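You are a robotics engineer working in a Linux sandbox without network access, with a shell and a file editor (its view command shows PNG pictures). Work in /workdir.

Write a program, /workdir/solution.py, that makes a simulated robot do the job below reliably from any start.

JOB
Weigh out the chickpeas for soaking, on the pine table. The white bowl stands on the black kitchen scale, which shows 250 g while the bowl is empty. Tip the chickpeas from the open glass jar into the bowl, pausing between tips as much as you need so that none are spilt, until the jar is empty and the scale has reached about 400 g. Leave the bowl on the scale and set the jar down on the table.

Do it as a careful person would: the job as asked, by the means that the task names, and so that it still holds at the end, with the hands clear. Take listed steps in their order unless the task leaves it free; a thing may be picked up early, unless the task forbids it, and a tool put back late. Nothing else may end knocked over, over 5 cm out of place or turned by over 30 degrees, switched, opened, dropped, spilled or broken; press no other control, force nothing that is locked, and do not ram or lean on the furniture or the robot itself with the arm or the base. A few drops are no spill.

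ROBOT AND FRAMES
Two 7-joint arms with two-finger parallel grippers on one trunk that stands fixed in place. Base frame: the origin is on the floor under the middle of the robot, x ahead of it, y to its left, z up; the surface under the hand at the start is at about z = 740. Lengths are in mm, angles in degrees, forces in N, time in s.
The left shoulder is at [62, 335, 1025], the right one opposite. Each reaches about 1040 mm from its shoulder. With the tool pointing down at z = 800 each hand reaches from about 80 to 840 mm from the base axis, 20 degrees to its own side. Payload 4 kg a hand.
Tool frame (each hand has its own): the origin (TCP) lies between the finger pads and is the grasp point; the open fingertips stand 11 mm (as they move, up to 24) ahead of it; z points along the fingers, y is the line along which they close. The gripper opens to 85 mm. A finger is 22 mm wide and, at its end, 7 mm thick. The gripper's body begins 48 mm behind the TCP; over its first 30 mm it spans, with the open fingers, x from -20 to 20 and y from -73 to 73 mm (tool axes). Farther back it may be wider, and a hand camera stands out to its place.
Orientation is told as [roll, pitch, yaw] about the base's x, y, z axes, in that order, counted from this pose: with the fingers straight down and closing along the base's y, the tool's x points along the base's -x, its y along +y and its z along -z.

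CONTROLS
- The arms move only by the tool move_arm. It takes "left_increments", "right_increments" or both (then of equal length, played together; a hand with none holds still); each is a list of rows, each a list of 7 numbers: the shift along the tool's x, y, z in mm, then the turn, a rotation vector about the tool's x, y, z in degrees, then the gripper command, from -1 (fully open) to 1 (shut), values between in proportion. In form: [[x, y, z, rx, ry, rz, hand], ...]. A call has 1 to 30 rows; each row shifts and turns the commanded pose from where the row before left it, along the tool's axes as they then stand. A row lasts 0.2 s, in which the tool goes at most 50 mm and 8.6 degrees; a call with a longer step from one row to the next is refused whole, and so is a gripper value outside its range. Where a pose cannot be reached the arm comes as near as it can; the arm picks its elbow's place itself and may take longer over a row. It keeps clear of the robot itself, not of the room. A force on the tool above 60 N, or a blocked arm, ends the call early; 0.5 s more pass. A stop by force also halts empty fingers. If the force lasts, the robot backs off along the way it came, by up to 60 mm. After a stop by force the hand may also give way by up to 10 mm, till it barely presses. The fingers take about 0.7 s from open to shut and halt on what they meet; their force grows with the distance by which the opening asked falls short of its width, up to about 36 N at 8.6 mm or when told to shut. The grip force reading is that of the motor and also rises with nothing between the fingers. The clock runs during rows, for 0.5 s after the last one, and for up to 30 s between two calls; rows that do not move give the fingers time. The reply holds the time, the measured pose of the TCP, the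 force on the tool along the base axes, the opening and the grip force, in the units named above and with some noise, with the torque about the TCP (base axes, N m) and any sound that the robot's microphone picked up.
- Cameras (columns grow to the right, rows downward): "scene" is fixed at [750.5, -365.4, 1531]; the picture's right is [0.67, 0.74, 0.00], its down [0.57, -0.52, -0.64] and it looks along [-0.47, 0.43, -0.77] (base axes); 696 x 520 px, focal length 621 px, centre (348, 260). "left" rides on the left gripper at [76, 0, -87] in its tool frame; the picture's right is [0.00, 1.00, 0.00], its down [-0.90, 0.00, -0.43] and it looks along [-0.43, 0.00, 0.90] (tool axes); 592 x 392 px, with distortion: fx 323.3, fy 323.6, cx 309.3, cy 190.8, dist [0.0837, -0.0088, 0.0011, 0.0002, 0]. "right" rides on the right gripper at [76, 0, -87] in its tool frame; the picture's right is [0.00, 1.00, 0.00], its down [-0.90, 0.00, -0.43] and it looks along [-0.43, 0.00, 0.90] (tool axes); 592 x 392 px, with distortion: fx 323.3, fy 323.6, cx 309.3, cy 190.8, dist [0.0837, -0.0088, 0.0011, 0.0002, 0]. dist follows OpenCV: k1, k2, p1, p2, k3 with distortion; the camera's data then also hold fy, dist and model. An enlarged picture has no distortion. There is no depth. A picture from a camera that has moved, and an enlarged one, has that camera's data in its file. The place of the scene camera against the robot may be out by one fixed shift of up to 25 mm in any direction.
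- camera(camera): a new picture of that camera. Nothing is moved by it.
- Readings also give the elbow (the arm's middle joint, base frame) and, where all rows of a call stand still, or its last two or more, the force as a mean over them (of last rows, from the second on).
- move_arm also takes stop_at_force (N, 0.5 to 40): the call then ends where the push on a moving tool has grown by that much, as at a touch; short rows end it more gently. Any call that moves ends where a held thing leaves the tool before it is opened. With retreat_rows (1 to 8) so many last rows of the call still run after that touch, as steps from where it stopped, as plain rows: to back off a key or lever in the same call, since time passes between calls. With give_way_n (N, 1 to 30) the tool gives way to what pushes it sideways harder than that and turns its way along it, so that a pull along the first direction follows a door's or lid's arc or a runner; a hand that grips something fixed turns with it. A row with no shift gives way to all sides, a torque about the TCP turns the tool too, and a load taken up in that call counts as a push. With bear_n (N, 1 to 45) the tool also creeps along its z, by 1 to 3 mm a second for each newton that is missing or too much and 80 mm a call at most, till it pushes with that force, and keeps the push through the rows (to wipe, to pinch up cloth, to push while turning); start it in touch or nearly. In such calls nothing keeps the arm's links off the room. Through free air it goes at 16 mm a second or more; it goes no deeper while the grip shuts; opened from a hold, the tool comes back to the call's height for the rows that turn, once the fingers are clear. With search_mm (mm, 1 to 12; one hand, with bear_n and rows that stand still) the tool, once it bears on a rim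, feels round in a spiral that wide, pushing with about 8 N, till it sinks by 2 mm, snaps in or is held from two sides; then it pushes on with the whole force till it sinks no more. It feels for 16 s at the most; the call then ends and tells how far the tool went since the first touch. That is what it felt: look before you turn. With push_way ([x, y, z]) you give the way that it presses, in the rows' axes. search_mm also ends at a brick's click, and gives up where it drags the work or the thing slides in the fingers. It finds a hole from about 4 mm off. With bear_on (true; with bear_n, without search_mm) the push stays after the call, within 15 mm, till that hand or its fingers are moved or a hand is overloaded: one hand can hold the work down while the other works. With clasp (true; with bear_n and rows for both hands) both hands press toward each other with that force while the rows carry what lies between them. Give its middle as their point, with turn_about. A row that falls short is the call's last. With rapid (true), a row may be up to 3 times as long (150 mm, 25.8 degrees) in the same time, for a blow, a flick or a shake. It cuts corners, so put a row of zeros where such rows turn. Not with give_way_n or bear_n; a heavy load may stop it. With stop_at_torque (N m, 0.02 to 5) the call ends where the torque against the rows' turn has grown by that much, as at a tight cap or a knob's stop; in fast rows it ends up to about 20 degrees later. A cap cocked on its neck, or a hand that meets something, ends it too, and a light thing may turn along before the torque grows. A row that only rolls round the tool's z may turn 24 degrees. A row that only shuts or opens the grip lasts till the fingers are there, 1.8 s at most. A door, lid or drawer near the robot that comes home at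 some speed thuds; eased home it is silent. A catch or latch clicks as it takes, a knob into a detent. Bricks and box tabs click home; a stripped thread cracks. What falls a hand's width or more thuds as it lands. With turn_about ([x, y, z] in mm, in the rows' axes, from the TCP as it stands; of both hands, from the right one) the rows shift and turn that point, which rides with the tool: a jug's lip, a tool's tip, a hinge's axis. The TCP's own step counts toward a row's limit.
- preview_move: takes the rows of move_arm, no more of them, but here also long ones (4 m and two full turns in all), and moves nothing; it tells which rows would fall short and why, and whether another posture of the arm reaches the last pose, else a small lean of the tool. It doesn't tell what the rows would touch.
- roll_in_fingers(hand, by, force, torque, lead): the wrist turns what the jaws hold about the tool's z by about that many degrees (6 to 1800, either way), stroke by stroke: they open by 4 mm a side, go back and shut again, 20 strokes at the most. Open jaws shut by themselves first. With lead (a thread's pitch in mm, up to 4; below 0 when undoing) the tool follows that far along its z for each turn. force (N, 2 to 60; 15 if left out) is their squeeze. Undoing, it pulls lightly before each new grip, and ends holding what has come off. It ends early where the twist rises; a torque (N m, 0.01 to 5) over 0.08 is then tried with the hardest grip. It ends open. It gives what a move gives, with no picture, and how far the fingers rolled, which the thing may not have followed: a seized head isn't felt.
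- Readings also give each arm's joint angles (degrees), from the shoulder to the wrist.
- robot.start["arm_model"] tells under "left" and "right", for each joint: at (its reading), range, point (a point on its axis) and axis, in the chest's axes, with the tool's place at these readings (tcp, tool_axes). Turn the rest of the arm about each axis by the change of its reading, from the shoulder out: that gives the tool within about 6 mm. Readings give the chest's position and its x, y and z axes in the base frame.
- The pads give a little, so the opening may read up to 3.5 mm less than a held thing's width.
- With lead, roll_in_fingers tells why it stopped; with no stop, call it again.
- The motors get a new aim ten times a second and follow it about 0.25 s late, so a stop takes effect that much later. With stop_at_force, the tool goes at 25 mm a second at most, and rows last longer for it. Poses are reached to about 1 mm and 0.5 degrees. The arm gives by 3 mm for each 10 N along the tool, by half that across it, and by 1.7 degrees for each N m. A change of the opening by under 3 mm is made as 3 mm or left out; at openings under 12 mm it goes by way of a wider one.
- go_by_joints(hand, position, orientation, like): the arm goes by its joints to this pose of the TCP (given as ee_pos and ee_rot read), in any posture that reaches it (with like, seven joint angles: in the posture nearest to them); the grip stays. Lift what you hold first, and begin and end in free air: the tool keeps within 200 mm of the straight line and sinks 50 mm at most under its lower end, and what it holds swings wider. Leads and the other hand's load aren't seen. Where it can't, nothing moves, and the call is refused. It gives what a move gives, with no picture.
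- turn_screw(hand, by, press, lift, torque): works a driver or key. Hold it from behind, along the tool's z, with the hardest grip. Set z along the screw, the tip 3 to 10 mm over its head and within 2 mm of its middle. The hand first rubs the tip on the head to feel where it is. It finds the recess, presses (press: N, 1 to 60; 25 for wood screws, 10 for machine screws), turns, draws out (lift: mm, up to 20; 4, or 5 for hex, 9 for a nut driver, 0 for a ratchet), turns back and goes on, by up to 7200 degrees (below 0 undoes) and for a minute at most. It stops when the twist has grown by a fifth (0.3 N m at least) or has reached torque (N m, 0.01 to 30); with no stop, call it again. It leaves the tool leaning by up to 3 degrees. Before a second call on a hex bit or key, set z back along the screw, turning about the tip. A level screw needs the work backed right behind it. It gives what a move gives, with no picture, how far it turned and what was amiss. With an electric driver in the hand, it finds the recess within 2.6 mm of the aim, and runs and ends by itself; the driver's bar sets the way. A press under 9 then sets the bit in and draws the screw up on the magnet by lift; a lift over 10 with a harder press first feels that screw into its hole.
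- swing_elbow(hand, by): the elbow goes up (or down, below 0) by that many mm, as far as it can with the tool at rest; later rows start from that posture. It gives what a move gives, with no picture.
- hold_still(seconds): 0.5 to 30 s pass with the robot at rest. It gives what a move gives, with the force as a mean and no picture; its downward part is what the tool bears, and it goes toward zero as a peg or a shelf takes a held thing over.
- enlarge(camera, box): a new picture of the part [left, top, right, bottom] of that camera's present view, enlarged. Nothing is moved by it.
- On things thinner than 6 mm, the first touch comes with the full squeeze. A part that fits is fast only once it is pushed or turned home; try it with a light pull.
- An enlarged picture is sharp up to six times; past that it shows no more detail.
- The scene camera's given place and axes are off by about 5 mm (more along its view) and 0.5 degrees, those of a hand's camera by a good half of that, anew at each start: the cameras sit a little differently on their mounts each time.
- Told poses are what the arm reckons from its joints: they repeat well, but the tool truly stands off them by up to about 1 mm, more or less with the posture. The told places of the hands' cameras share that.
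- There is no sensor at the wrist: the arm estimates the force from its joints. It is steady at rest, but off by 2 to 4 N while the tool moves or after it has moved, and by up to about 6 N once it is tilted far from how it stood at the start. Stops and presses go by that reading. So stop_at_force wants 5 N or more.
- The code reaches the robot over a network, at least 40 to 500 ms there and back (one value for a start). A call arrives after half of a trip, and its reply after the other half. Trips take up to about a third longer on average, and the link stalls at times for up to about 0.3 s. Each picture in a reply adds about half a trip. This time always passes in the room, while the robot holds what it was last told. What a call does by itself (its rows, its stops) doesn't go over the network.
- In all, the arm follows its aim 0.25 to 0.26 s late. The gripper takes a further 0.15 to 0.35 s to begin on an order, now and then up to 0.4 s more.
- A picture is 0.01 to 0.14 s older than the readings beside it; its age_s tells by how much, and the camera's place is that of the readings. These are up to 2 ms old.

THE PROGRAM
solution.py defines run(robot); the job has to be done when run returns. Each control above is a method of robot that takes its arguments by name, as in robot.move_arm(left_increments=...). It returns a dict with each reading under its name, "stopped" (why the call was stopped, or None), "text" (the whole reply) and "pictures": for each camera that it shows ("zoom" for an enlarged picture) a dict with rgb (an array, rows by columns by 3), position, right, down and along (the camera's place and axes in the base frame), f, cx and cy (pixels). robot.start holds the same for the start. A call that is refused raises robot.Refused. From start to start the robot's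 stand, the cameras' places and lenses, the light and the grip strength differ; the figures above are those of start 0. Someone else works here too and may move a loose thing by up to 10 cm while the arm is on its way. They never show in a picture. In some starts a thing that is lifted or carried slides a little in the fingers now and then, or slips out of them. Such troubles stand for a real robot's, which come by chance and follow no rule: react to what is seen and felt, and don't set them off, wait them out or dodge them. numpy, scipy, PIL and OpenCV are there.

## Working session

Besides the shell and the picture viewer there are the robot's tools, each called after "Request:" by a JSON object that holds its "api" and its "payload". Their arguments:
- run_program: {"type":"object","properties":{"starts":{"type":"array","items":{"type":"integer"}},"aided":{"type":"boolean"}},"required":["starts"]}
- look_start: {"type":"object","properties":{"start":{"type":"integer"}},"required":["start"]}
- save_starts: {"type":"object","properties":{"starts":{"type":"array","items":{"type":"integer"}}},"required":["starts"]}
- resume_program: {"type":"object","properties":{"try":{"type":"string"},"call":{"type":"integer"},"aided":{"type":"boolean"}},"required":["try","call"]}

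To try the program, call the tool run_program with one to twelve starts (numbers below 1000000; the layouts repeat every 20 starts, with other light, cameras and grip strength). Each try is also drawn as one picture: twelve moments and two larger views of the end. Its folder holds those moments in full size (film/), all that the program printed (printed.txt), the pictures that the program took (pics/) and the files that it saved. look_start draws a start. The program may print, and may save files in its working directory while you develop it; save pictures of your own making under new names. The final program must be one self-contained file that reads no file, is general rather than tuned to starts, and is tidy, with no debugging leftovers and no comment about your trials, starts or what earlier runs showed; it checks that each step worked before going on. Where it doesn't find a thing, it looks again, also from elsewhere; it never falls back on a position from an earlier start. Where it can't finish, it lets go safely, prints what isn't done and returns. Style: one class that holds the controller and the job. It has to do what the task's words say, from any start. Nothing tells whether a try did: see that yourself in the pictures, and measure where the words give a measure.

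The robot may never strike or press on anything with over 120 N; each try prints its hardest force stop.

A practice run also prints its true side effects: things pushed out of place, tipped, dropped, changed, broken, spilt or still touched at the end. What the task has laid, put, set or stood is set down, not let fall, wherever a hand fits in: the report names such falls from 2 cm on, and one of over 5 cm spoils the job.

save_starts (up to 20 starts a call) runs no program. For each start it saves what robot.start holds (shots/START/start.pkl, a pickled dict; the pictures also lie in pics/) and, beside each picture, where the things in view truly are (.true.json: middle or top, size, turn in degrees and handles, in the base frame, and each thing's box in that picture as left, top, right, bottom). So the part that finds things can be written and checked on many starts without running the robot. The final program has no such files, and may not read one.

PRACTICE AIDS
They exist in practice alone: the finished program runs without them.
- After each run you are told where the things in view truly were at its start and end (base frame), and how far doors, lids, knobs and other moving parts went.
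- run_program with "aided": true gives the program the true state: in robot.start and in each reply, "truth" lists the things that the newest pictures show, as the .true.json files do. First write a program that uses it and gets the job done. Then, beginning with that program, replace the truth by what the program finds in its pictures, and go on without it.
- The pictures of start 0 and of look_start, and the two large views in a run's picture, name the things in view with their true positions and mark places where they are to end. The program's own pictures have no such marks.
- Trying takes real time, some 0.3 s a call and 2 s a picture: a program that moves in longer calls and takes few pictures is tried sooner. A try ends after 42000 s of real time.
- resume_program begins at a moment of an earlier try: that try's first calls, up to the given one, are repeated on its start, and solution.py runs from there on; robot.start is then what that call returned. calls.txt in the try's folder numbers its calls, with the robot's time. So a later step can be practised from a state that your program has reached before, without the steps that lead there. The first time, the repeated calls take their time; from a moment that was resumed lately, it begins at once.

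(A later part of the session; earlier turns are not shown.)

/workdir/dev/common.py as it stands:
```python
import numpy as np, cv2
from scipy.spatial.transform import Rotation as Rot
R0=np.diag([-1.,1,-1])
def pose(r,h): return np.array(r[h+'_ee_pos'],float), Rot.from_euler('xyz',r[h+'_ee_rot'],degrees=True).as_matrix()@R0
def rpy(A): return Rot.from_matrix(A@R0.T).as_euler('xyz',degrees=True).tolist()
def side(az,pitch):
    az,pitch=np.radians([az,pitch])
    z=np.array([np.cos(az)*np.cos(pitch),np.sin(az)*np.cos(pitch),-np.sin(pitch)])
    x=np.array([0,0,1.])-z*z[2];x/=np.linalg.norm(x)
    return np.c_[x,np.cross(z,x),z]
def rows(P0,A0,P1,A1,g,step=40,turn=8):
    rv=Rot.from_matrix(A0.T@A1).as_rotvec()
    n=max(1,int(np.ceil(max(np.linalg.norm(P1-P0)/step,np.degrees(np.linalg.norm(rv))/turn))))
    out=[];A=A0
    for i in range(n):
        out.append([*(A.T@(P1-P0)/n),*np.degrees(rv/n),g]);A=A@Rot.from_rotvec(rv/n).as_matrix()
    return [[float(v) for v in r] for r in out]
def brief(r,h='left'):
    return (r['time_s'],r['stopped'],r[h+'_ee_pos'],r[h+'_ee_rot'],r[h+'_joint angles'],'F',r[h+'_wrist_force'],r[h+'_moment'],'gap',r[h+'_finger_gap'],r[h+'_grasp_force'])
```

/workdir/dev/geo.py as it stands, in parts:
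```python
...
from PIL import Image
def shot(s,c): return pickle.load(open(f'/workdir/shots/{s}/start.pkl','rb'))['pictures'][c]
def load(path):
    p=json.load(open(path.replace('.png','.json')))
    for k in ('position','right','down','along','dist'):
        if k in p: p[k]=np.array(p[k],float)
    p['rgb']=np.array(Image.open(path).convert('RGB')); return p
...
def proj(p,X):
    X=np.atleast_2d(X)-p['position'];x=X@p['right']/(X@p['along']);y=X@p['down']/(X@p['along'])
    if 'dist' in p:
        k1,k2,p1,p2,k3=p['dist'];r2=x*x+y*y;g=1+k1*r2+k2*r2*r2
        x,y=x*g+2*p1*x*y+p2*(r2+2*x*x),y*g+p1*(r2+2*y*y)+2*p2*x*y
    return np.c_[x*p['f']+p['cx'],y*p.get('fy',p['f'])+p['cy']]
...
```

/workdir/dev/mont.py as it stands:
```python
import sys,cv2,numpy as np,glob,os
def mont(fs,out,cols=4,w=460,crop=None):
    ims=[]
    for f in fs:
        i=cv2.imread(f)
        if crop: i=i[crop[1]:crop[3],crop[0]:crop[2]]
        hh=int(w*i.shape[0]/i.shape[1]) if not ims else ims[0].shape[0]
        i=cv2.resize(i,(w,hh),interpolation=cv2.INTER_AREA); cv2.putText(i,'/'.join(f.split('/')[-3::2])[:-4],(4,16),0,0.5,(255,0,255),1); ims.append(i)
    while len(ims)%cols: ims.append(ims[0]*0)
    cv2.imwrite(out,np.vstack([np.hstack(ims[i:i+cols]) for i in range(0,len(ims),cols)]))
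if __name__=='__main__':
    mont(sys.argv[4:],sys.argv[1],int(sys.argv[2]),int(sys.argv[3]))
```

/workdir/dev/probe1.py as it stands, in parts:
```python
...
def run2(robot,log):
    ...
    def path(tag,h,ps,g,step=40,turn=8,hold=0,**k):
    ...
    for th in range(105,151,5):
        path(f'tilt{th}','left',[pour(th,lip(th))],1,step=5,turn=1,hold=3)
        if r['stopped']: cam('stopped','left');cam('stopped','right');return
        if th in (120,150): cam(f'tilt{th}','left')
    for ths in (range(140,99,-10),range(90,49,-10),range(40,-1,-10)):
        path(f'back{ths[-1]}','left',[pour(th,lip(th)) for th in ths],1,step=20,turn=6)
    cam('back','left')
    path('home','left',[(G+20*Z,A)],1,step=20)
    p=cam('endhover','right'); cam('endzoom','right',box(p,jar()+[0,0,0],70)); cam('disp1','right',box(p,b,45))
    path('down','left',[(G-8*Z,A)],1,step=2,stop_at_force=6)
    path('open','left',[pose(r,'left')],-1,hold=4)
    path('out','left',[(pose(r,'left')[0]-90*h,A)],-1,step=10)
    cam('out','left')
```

View /tmp/a.png

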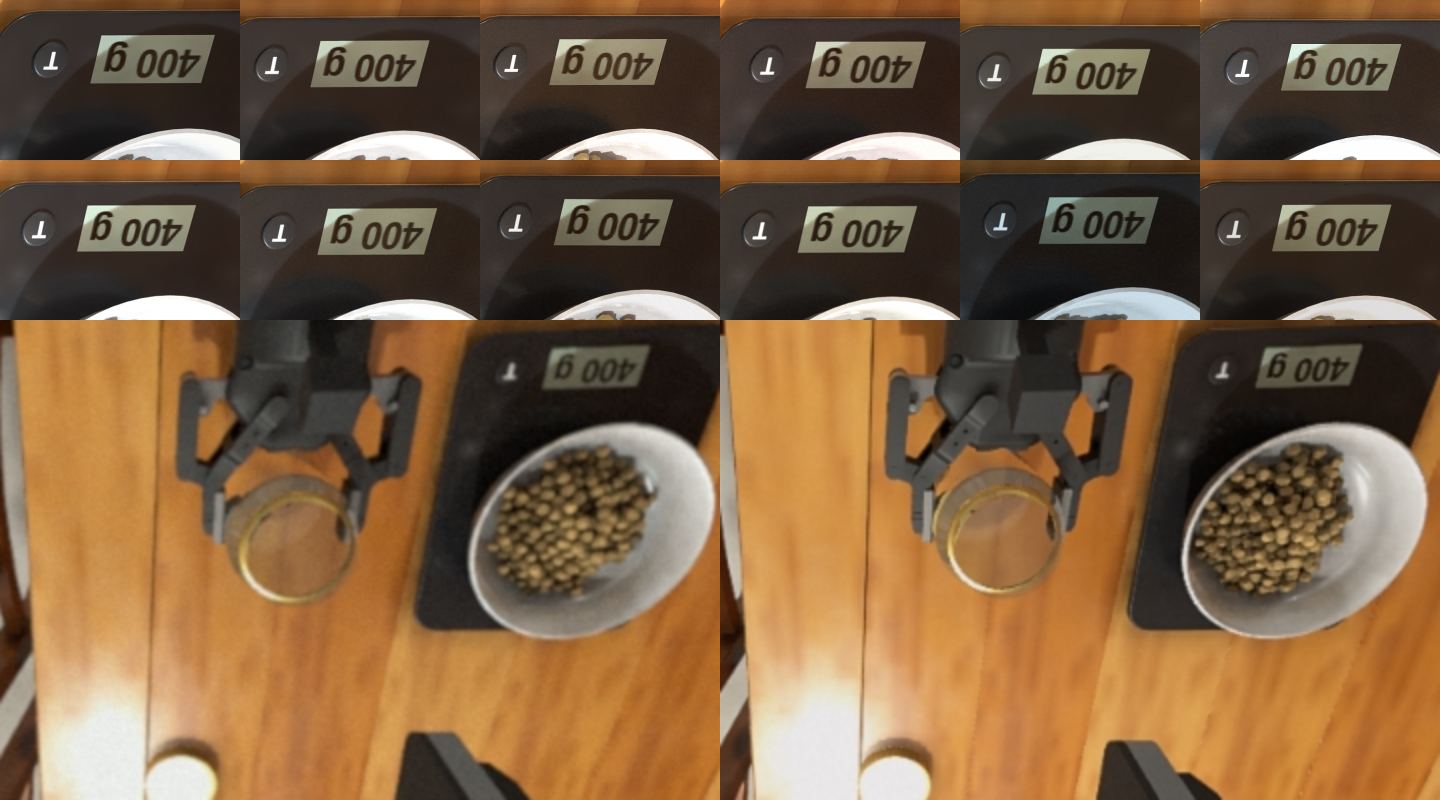

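View /workdir/runs/005_start10/film.png

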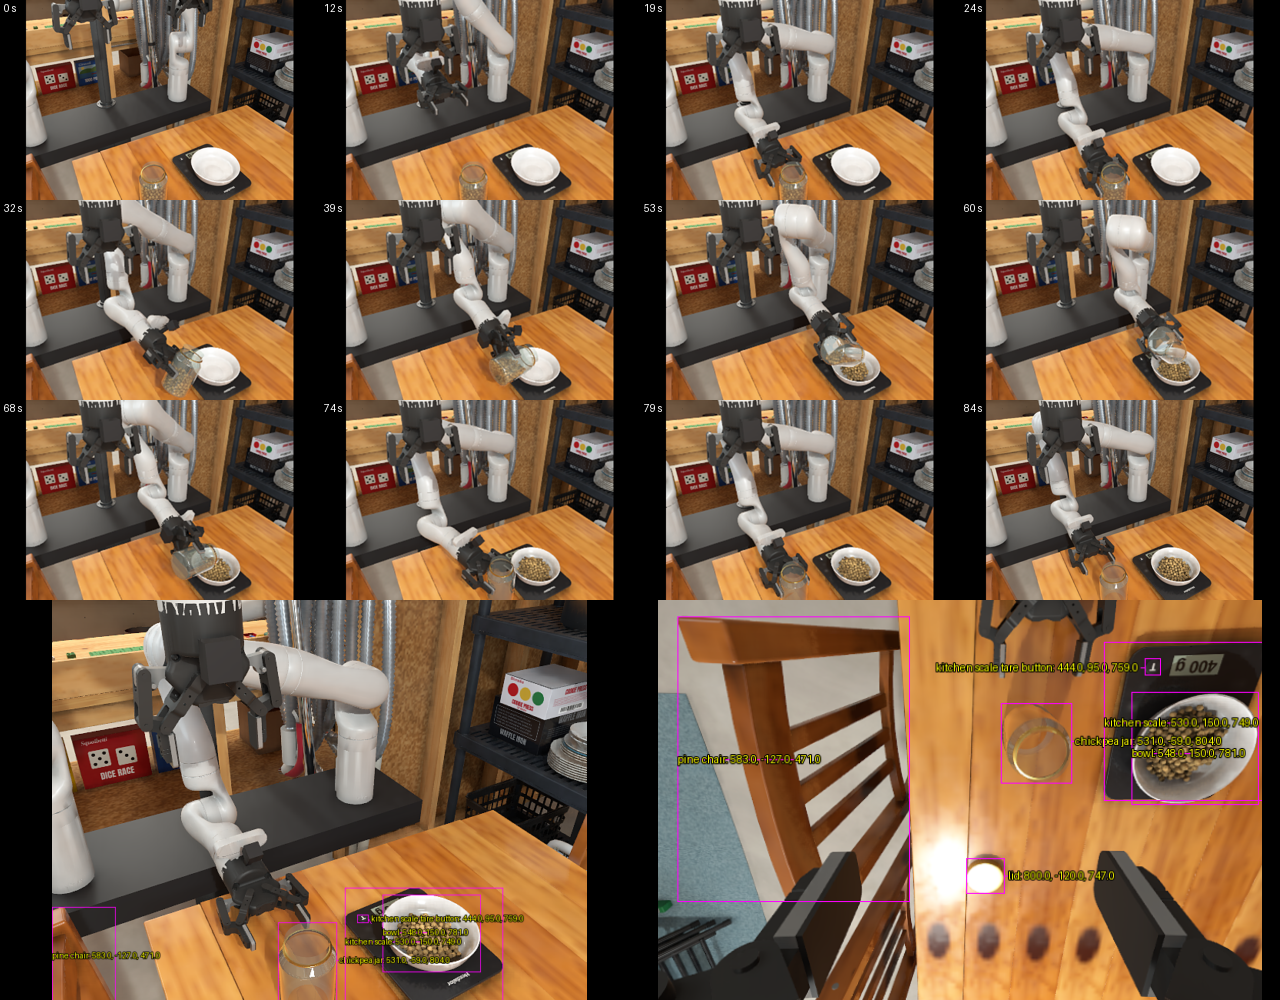

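```bash
cd /workdir; ls runs/005_start12/film; python3 - <<'EOF'
import cv2,numpy as np,glob,sys
sys.path.insert(0,'dev')
from geo import *
rows=[]
for s,by in ((10,150),(12,50)):
    fs=sorted(glob.glob(f'runs/005_start{s}/film/*.png'))
    p=shot(s,'scene');u,v=proj(p,[540,by-20,800])[0]
    ims=[]
    for f in (fs[5],fs[6],fs[7],fs[11]):
        i=cv2.imread(f);k=i.shape[1]/696
        i=cv2.getRectSubPix(i,(int(240*k),int(220*k)),(u*k,v*k));ims.append(cv2.resize(i,(480,440),interpolation=cv2.INTER_CUBIC))
    rows.append(np.hstack(ims))
cv2.imwrite('/tmp/a.png',np.vstack(rows))
EOF
```

```text
00_0s.png
01_12s.png
02_17s.png
03_23s.png
04_29s.png
05_36s.png
06_49s.png
07_56s.png
08_63s.png
09_68s.png
10_74s.png
11_77s.png
```

View /tmp/a.png

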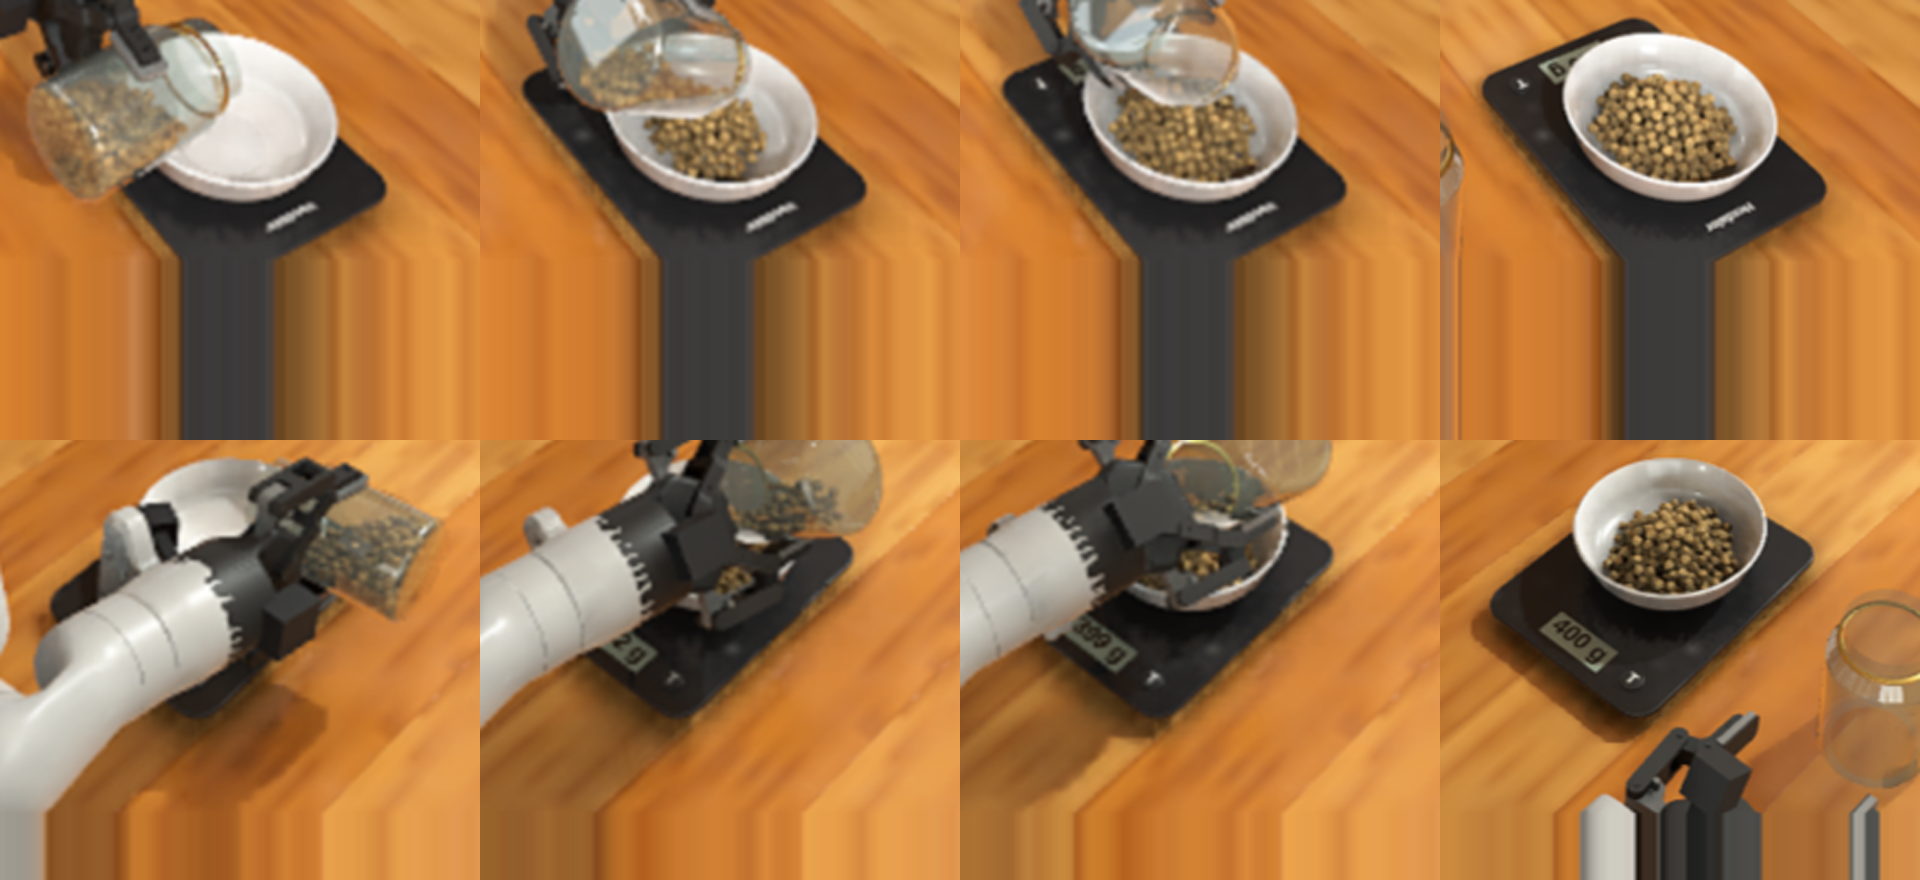

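```bash
cd /workdir; python3 - <<'EOF'
import pickle,cv2,numpy as np,sys
sys.path.insert(0,'dev')
from geo import *
top=[];sid=[]
for s in range(1,13):
    L=dict(pickle.load(open(f'runs/005_start{s}/log.pkl','rb')))
    B=[t for t in L['start']['truth'] if t['name']=='bowl'][0]['centre']
    p=L['endhover']['pictures']['right']
    g=np.mgrid[-90:90:300j,-90:90:300j];X=np.c_[B[0]+g[0].ravel(),B[1]+g[1].ravel(),np.full(90000,795)]
    uv=proj(p,X).astype(np.float32).reshape(300,300,2)
    im=cv2.remap(p['rgb'],uv[...,0],uv[...,1],cv2.INTER_CUBIC);cv2.putText(im,str(s),(5,25),0,0.9,(255,0,255),2);top.append(im)
    sid.append(cv2.resize(L['out']['pictures']['left']['rgb'][40:160,0:130],(300,277),interpolation=cv2.INTER_CUBIC))
cv2.imwrite('/tmp/a.png',np.vstack([np.hstack(top[:6]),np.hstack(sid[:6]),np.hstack(top[6:]),np.hstack(sid[6:])])[...,::-1])
EOF
```

```text
(no output)
```

View /tmp/a.png

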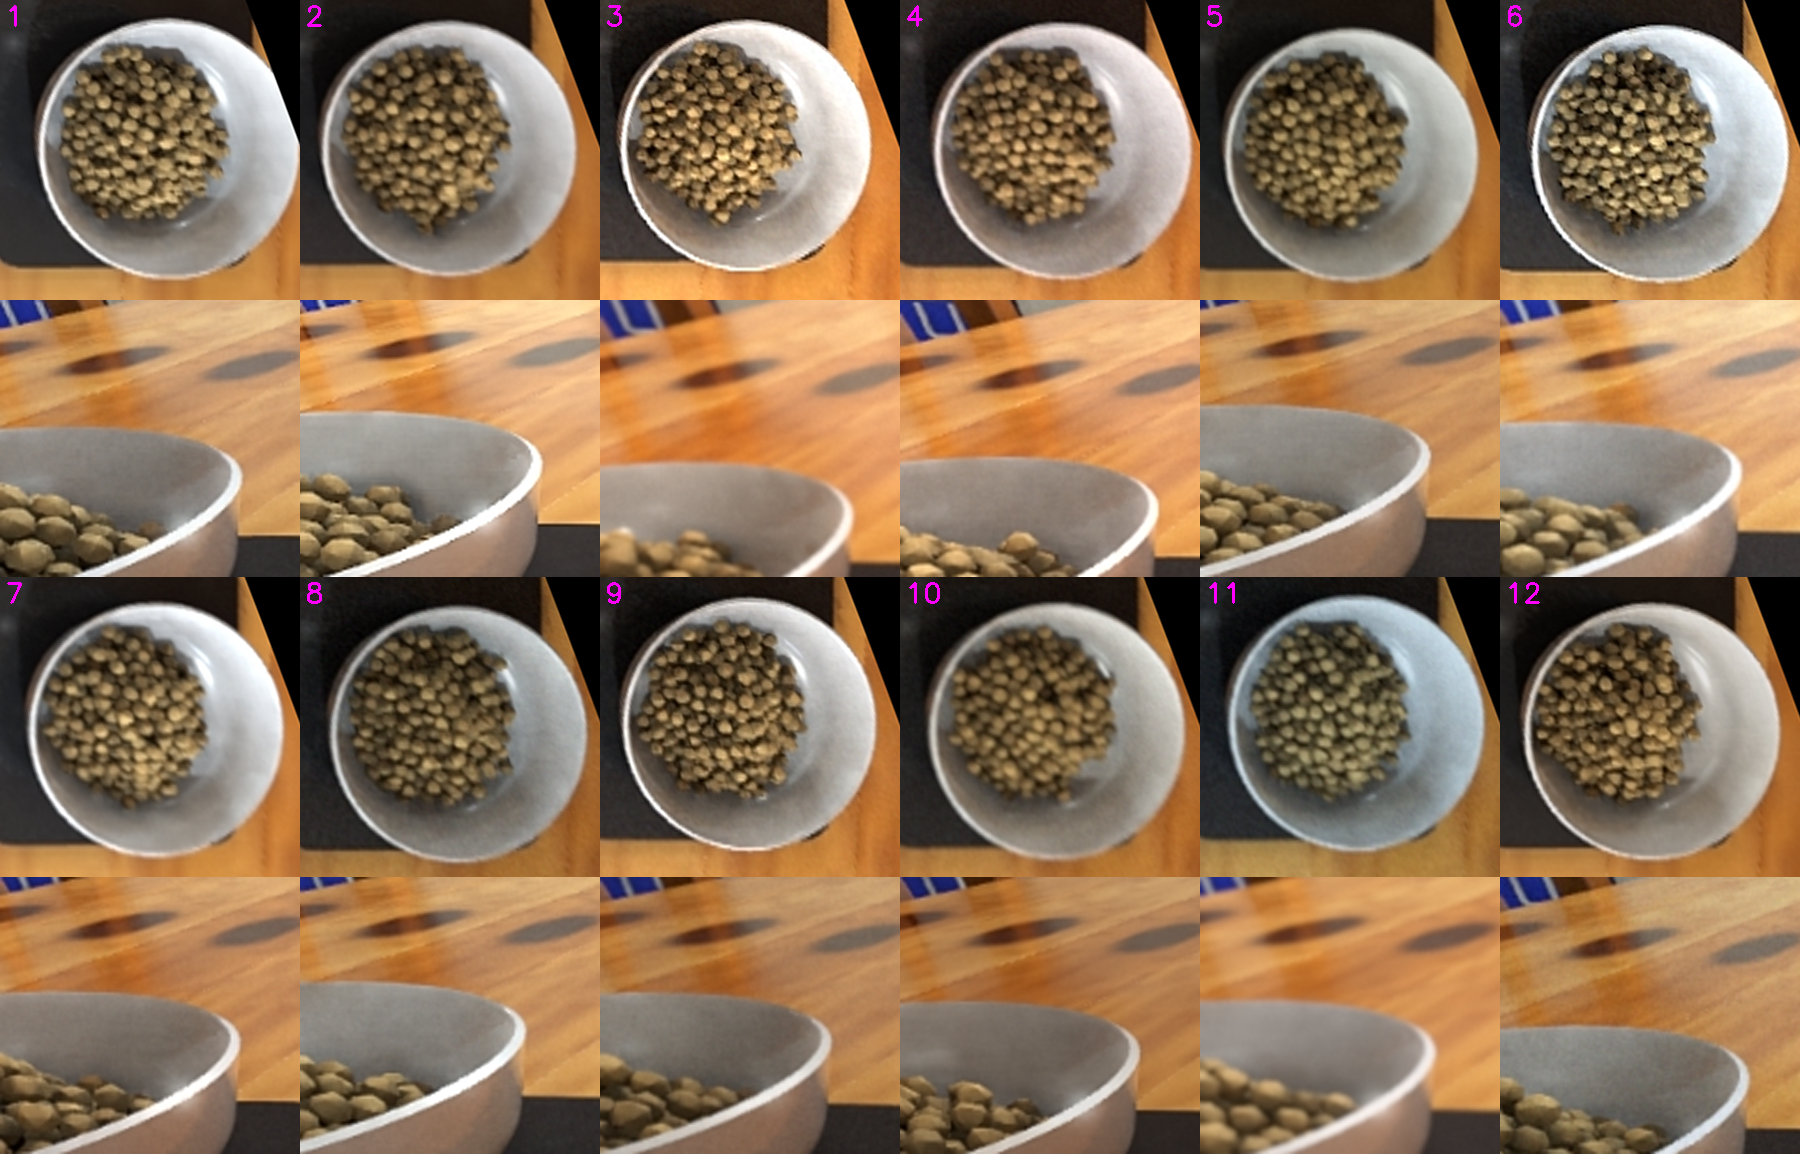

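```bash
cd /workdir; cat runs/005_start10/calls.txt | tr '\n' ';'; cat dev/common.py > solution.py; cat >> solution.py <<'EOF'
def run(robot):
    r=robot.start
    def go(h,P,A,g=-1,**k):
        nonlocal r
        P0,A0=pose(r,h); rs=rows(P0,A0,np.array(P,float),A,g,**k)
        for i in range(0,len(rs),30):
            r=robot.move_arm(**{h+'_increments':rs[i:i+30]})
    go('left',[420,-60,900],side(0,8))
    go('left',[440,110,900],side(10,0))
    robot.camera(camera='left')
    go('left',[430,-20,900],side(10,8))
    go('right',[560,180,1100],R0)
    robot.camera(camera='right')
    go('right',[680,260,1100],R0)
    robot.camera(camera='right')
    robot.enlarge(camera='scene',box=[350,360,540,510])
EOF
```

```text
1 1.8 s move_arm;2 2.0 s camera;3 2.3 s enlarge;4 2.6 s enlarge;5 12.4 s go_by_joints;6 12.6 s camera;7 14.6 s move_arm;8 14.8 s camera;9 16.4 s move_arm;10 16.6 s camera;11 18.6 s move_arm;12 18.7 s camera;13 21.1 s move_arm;14 21.3 s camera;15 23.6 s move_arm;16 23.8 s camera;17 25.4 s move_arm;18 28.1 s move_arm;19 28.2 s camera;20 31.8 s move_arm;21 35.3 s move_arm;22 35.5 s camera;23 39.1 s move_arm;24 41.0 s move_arm;25 41.2 s camera;26 43.5 s move_arm;27 45.8 s move_arm;28 48.1 s move_arm;29 50.6 s move_arm;30 50.8 s camera;31 53.2 s move_arm;32 55.7 s move_arm;33 58.1 s move_arm;34 60.4 s move_arm;35 62.7 s move_arm;36 65.2 s move_arm;37 65.4 s camera;38 68.2 s move_arm;39 70.9 s move_arm;40 73.5 s move_arm;41 73.8 s camera;42 75.3 s move_arm;43 75.5 s camera;44 75.8 s enlarge;45 76.1 s enlarge;46 79.4 s move_arm;47 81.5 s move_arm;48 84.0 s move_arm;49 84.1 s camera;
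```

Request:
{"api": "resume_program", "payload": {"try": "005_start10", "call": 49}}

```text
start 10: the program ran to its end; ended at 93 s after 9 calls; force stops 0; side effects: spilled 4 ml or g; something was spilt; picture: runs/006_start10/film.png
truly, at the start (base frame, mm): chickpea jar middle [530.0, -60.0, 804.0], turned -90.0 degrees; bowl middle [548.0, 150.0, 781.0], turned -90.0 degrees; kitchen scale tare button middle [444.0, 95.0, 759.0], slid to -0.0 (shut 0.0, open 2.0)
truly, at the end (base frame, mm): chickpea jar middle [485.0, -26.0, 804.0], turned -74.0 degrees; bowl middle [548.0, 150.0, 781.0], turned -90.0 degrees; kitchen scale tare button middle [444.0, 95.0, 759.0], slid to -0.0 (shut 0.0, open 2.0); kitchen scale middle [530.0, 150.0, 749.0], turned -90.0 degrees; lid middle [800.0, -120.0, 747.0], turned -90.0 degrees
truly, parts that move: kitchen scale tare button slides from 0 (shut) to 2 (open) mm: -0 at the start, -0 to -0 on the way, -0 at the end
```

```bash
cd /workdir; cat runs/006_start10/calls.txt | tail -10 | tr '\n' ';'; ls runs/006_start10/pics/*.png runs/006_start10/film | xargs -n1 basename | tr '\n' ' '; python3 dev/mont.py /tmp/a.png 2 700 $(ls runs/006_start10/pics/*.png | tail -4); python3 dev/mont.py /tmp/b.png 4 340 runs/006_start10/film/*.png
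```

```text
49 84.1 s camera;50 85.5 s move_arm;51 87.4 s move_arm;52 87.6 s camera;53 89.3 s move_arm;54 91.5 s move_arm;55 91.7 s camera;56 92.6 s move_arm;57 92.8 s camera;58 93.1 s enlarge;061_left.png 065_left.png 069_right.png 071_right.png 072_zoom.png film: 00_0s.png 01_12s.png 02_24s.png 03_32s.png 04_39s.png 05_46s.png 06_60s.png 07_68s.png 08_74s.png 09_79s.png 10_91s.png 11_93s.png 
```

View /tmp/a.png

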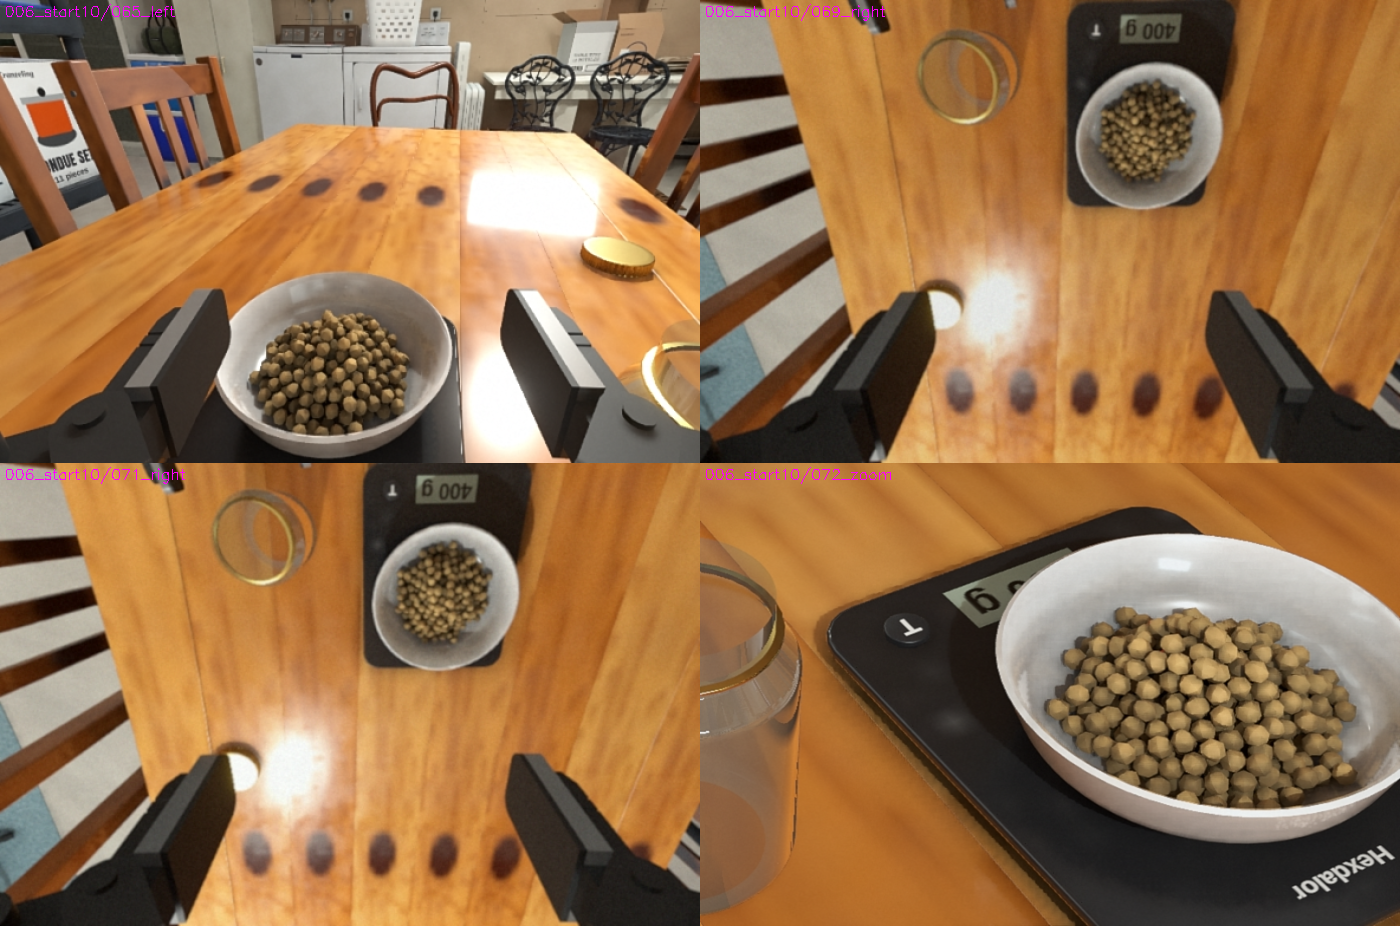

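View /tmp/b.png

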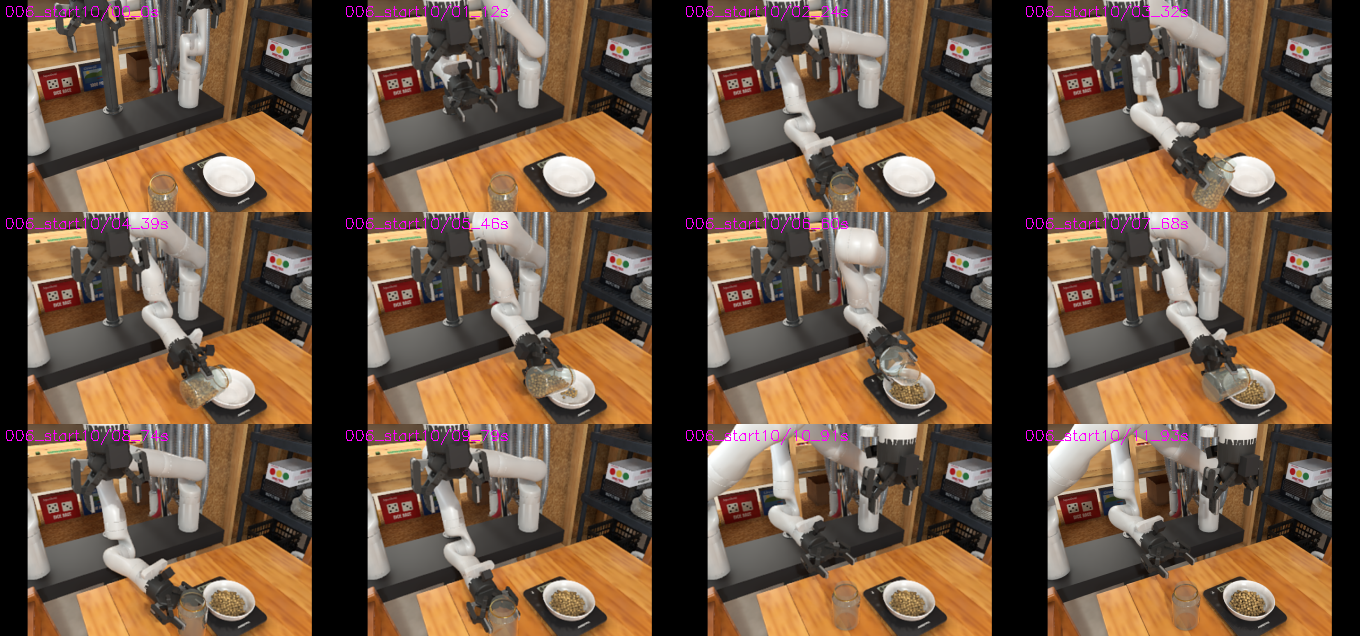

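```bash
cd /workdir; cat > solution.py <<'EOF'
def run(robot):
    robot.hold_still(seconds=2)
    robot.enlarge(camera='scene',box=[350,360,540,510])
EOF
```

```text
(no output)
```

Request:
{"api": "resume_program", "payload": {"try": "005_start10", "call": 31}}

```text
start 10: the program ran to its end; ended at 56 s after 2 calls; force stops 0; side effects: pea jar tipped; pea jar is still touched; picture: runs/007_start10/film.png
truly, at the start (base frame, mm): chickpea jar middle [530.0, -60.0, 804.0], turned -90.0 degrees; bowl middle [548.0, 150.0, 781.0], turned -90.0 degrees; kitchen scale tare button middle [444.0, 95.0, 759.0], slid to -0.0 (shut 0.0, open 2.0)
truly, at the end (base frame, mm): chickpea jar middle [552.0, 93.0, 880.0], turned 67.0 degrees; bowl middle [548.0, 150.0, 781.0], turned -90.0 degrees; kitchen scale middle [530.0, 150.0, 749.0], turned -90.0 degrees; kitchen scale tare button middle [444.0, 95.0, 759.0], slid to -0.0 (shut 0.0, open 2.0); lid middle [800.0, -120.0, 747.0], turned -90.0 degrees
truly, parts that move: kitchen scale tare button slides from 0 (shut) to 2 (open) mm: -0 at the start, -0 to -0 on the way, -0 at the end
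```

Request:
{"api": "resume_program", "payload": {"try": "005_start10", "call": 33}}

```text
start 10: the program ran to its end; ended at 61 s after 2 calls; force stops 0; side effects: pea jar tipped; pea jar is still touched; picture: runs/008_start10/film.png
truly, at the start (base frame, mm): chickpea jar middle [530.0, -60.0, 804.0], turned -90.0 degrees; bowl middle [548.0, 150.0, 781.0], turned -90.0 degrees; kitchen scale tare button middle [444.0, 95.0, 759.0], slid to -0.0 (shut 0.0, open 2.0)
truly, at the end (base frame, mm): chickpea jar middle [551.0, 107.0, 885.0], turned 72.0 degrees; bowl middle [548.0, 150.0, 781.0], turned -90.0 degrees; kitchen scale middle [530.0, 150.0, 749.0], turned -90.0 degrees; kitchen scale tare button middle [444.0, 95.0, 759.0], slid to -0.0 (shut 0.0, open 2.0); lid middle [800.0, -120.0, 747.0], turned -90.0 degrees
truly, parts that move: kitchen scale tare button slides from 0 (shut) to 2 (open) mm: -0 at the start, -0 to -0 on the way, -0 at the end
```

Request:
{"api": "resume_program", "payload": {"try": "005_start10", "call": 34}}

```text
start 10: the program ran to its end; ended at 64 s after 2 calls; force stops 0; side effects: pea jar tipped; pea jar is still touched; picture: runs/009_start10/film.png
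truly, at the start (base frame, mm): chickpea jar middle [530.0, -60.0, 804.0], turned -90.0 degrees; bowl middle [548.0, 150.0, 781.0], turned -90.0 degrees; kitchen scale tare button middle [444.0, 95.0, 759.0], slid to -0.0 (shut 0.0, open 2.0)
truly, at the end (base frame, mm): chickpea jar middle [551.0, 113.0, 888.0], turned 73.0 degrees; bowl middle [548.0, 150.0, 781.0], turned -90.0 degrees; kitchen scale middle [530.0, 150.0, 749.0], turned -90.0 degrees; kitchen scale tare button middle [444.0, 95.0, 759.0], slid to -0.0 (shut 0.0, open 2.0); lid middle [800.0, -120.0, 747.0], turned -90.0 degrees
truly, parts that move: kitchen scale tare button slides from 0 (shut) to 2 (open) mm: -0 at the start, -0 to -0 on the way, -0 at the end
```

Request:
{"api": "resume_program", "payload": {"try": "005_start10", "call": 36}}

```text
start 10: the program ran to its end; ended at 68 s after 2 calls; force stops 0; side effects: pea jar tipped; pea jar is still touched; picture: runs/010_start10/film.png
truly, at the start (base frame, mm): chickpea jar middle [530.0, -60.0, 804.0], turned -90.0 degrees; bowl middle [548.0, 150.0, 781.0], turned -90.0 degrees; kitchen scale tare button middle [444.0, 95.0, 759.0], slid to -0.0 (shut 0.0, open 2.0)
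truly, at the end (base frame, mm): chickpea jar middle [550.0, 126.0, 889.0], turned 76.0 degrees; bowl middle [548.0, 150.0, 781.0], turned -90.0 degrees; kitchen scale middle [530.0, 150.0, 749.0], turned -90.0 degrees; kitchen scale tare button middle [444.0, 95.0, 759.0], slid to -0.0 (shut 0.0, open 2.0); lid middle [800.0, -120.0, 747.0], turned -90.0 degrees
truly, parts that move: kitchen scale tare button slides from 0 (shut) to 2 (open) mm: -0 at the start, -0 to -0 on the way, -0 at the end
```

Request:
{"api": "resume_program", "payload": {"try": "005_start10", "call": 38}}

```text
start 10: the program ran to its end; ended at 71 s after 2 calls; force stops 0; side effects: pea jar tipped; pea jar is still touched; picture: runs/011_start10/film.png
truly, at the start (base frame, mm): chickpea jar middle [530.0, -60.0, 804.0], turned -90.0 degrees; bowl middle [548.0, 150.0, 781.0], turned -90.0 degrees; kitchen scale tare button middle [444.0, 95.0, 759.0], slid to -0.0 (shut 0.0, open 2.0)
truly, at the end (base frame, mm): chickpea jar middle [555.0, 66.0, 865.0], turned 36.0 degrees; bowl middle [548.0, 150.0, 781.0], turned -90.0 degrees; kitchen scale middle [530.0, 150.0, 749.0], turned -90.0 degrees; kitchen scale tare button middle [444.0, 95.0, 759.0], slid to -0.0 (shut 0.0, open 2.0); lid middle [800.0, -120.0, 747.0], turned -90.0 degrees
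truly, parts that move: kitchen scale tare button slides from 0 (shut) to 2 (open) mm: -0 at the start, -0 to -0 on the way, -0 at the end
```

```bash
cd /workdir; ls runs; python3 dev/mont.py /tmp/a.png 3 560 $(for d in runs/00[789]_start10 runs/01?_start10; do ls $d/pics/*zoom.png | tail -1; done)
```

```text
002_start0
003_start0
004_start0
005_start1
005_start10
005_start11
005_start12
005_start2
005_start3
005_start4
005_start5
005_start6
005_start7
005_start8
005_start9
006_start10
007_start10
008_start10
009_start10
010_start10
011_start10
```

View /tmp/a.png

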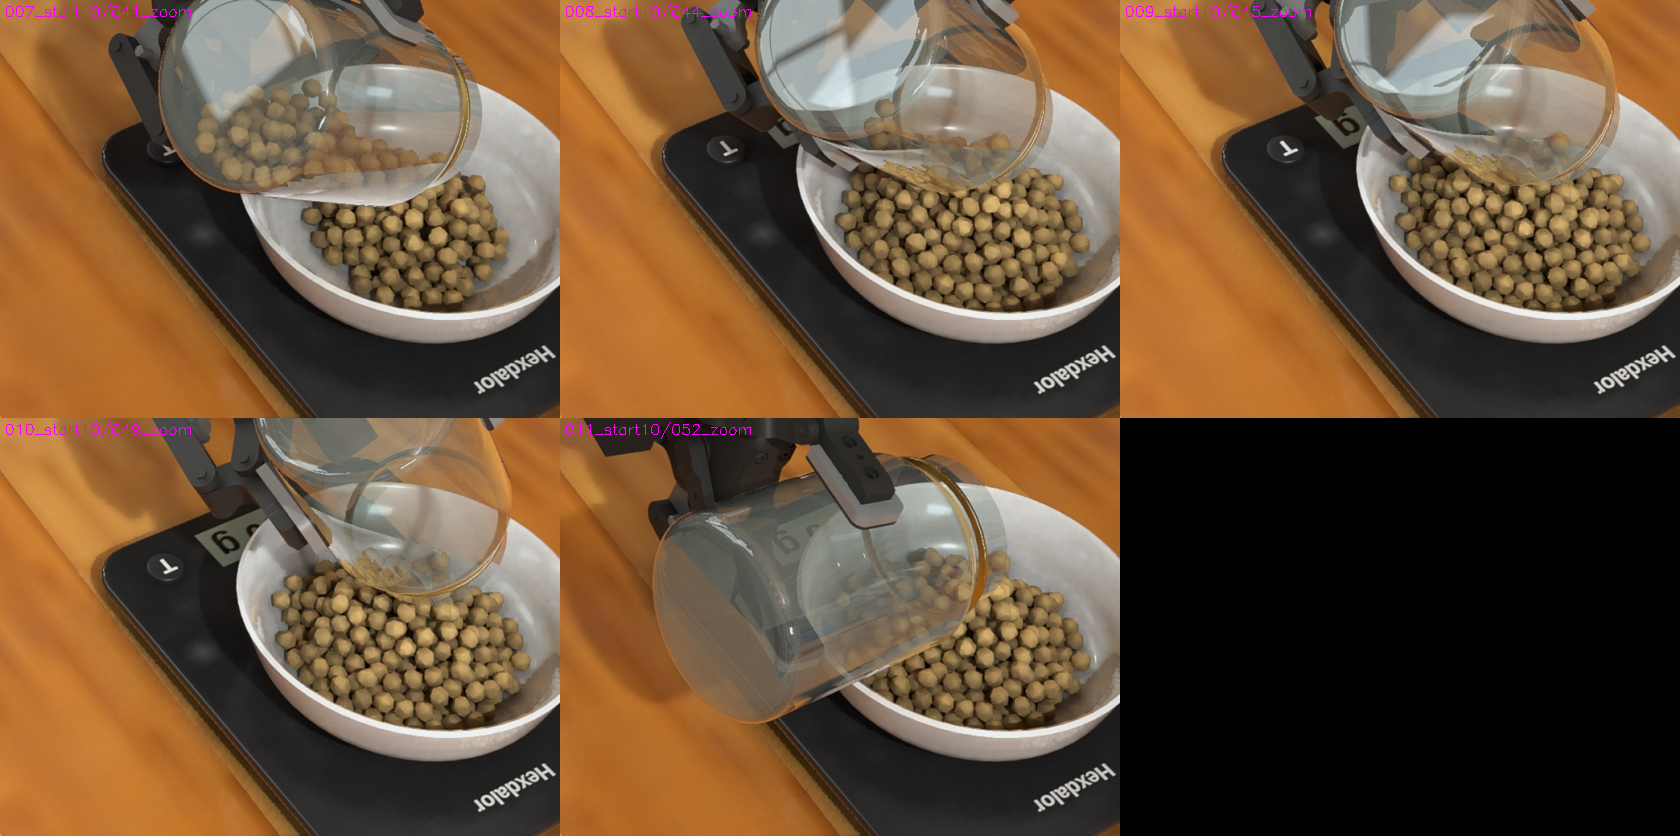

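```bash
cd /workdir; cat > dev/heap.py <<'EOF'
import sys,numpy as np,cv2
sys.path.insert(0,'/workdir/dev')
from geo import *
def heights(p,q,B,step=1.0):
    """plane-sweep height map of the bowl's contents from two pictures"""
    n=int(150/step);g=np.mgrid[-75:75:n*1j,-75:75:n*1j];zs=np.arange(755,830,1.);cost=[]
    for z in zs:
        X=np.c_[B[0]+g[0].ravel(),B[1]+g[1].ravel(),np.full(n*n,z)];ims=[]
        for c in (p,q):
            uv=proj(c,X).astype(np.float32).reshape(n,n,2)
            i=cv2.remap(c['rgb'][...,1].astype(np.float32),uv[...,0],uv[...,1],cv2.INTER_LINEAR);i=cv2.GaussianBlur(i,(0,0),0.8)
            ims.append(i-cv2.GaussianBlur(i,(0,0),5))
        G=lambda a:cv2.GaussianBlur(a,(0,0),4.5/step)
        cost.append(G(ims[0]*ims[1])/np.sqrt(G(ims[0]**2)*G(ims[1]**2)+1e3))
    cost=np.array(cost);H=zs[cost.argmax(0)];ok=(cost.max(0)>0.7)&(np.hypot(*g)<58)
    return H,ok
if __name__=='__main__':
    H,ok=heights(load('runs/006_start10/pics/069_right.png'),load('runs/006_start10/pics/071_right.png'),[548,150])
    print(np.percentile(H[ok],[50,90,97,99]),ok.sum())
    print(np.where(ok,H-805,-99)[25:130:8,25:130:8].astype(int))
EOF
python3 dev/heap.py
python3 - <<'EOF'
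import pickle,cv2,numpy as np
rows=[]
for s in (2,4,7,11):
    L=dict(pickle.load(open(f'runs/005_start{s}/log.pkl','rb')))
    r=[]
    for tag,c,crop in (('hover','right',(280,120,430,240)),('hoverzoom','zoom',(100,40,500,360)),('pre','left',(185,0,435,200)),('tilt120','left',(150,20,470,276))):
        i=L[tag]['pictures'][c]['rgb'][crop[1]:crop[3],crop[0]:crop[2]]
        f=cv2.GaussianBlur(i.astype(np.float32),(0,0),0.7);R,G,B=np.moveaxis(f,2,0)
        y=(G-0.62*R-0.38*B)/(R+G+30)
        y=np.clip(128+y*1400,0,255).astype(np.uint8)
        r+=[cv2.resize(i,(240,192)),cv2.resize(np.dstack([y]*3),(240,192))]
    rows.append(np.hstack(r))
cv2.imwrite('/tmp/a.png',np.vstack(rows)[...,::-1])
EOF
```

```text
[791. 829. 829. 829.] 10407
[[-99 -99 -99  23   2 -42  24  23  23  15 -99 -99 -99 -99]
 [-99 -99   4  21  -3  24  24   8  24  12 -17  24 -99 -99]
 [-99 -19 -41 -49  21  19   0 -20  17  -2 -17 -41  24 -99]
 [-50 -50 -49  24  19   1 -23 -45  17 -16 -40 -50 -27 -99]
 [ 10  -6 -49 -17 -12 -33 -50 -50   1 -22  17  -3 -38  24]
 [ 24 -31 -47 -46 -47 -50 -50 -50 -24   0 -49 -18 -33  24]
 [ 14  24 -40 -47 -47 -33 -50 -50 -50  24  17   6 -49  24]
 [-10  24  24  23  19  23  24  20  18  24   1 -15 -24  24]
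 [ 14  10   3  24 -13  23  18   2 -41  24  13 -33 -45  24]
 [-50 -19 -23   7  15  18   8 -12 -28  17   3 -14  24 -99]
 [-99 -41 -49 -16 -13 -12 -12 -26 -43 -50 -11  24  24 -99]
 [-99 -50 -49 -40 -43 -36 -38 -40 -50 -50 -27  24 -99 -99]
 [-99 -99 -50 -50 -49 -49 -50 -50 -50  24  24 -99 -99 -99]
 [-99 -99 -99 -99 -50 -50 -50  24  24 -99 -99 -99 -99 -99]]
```

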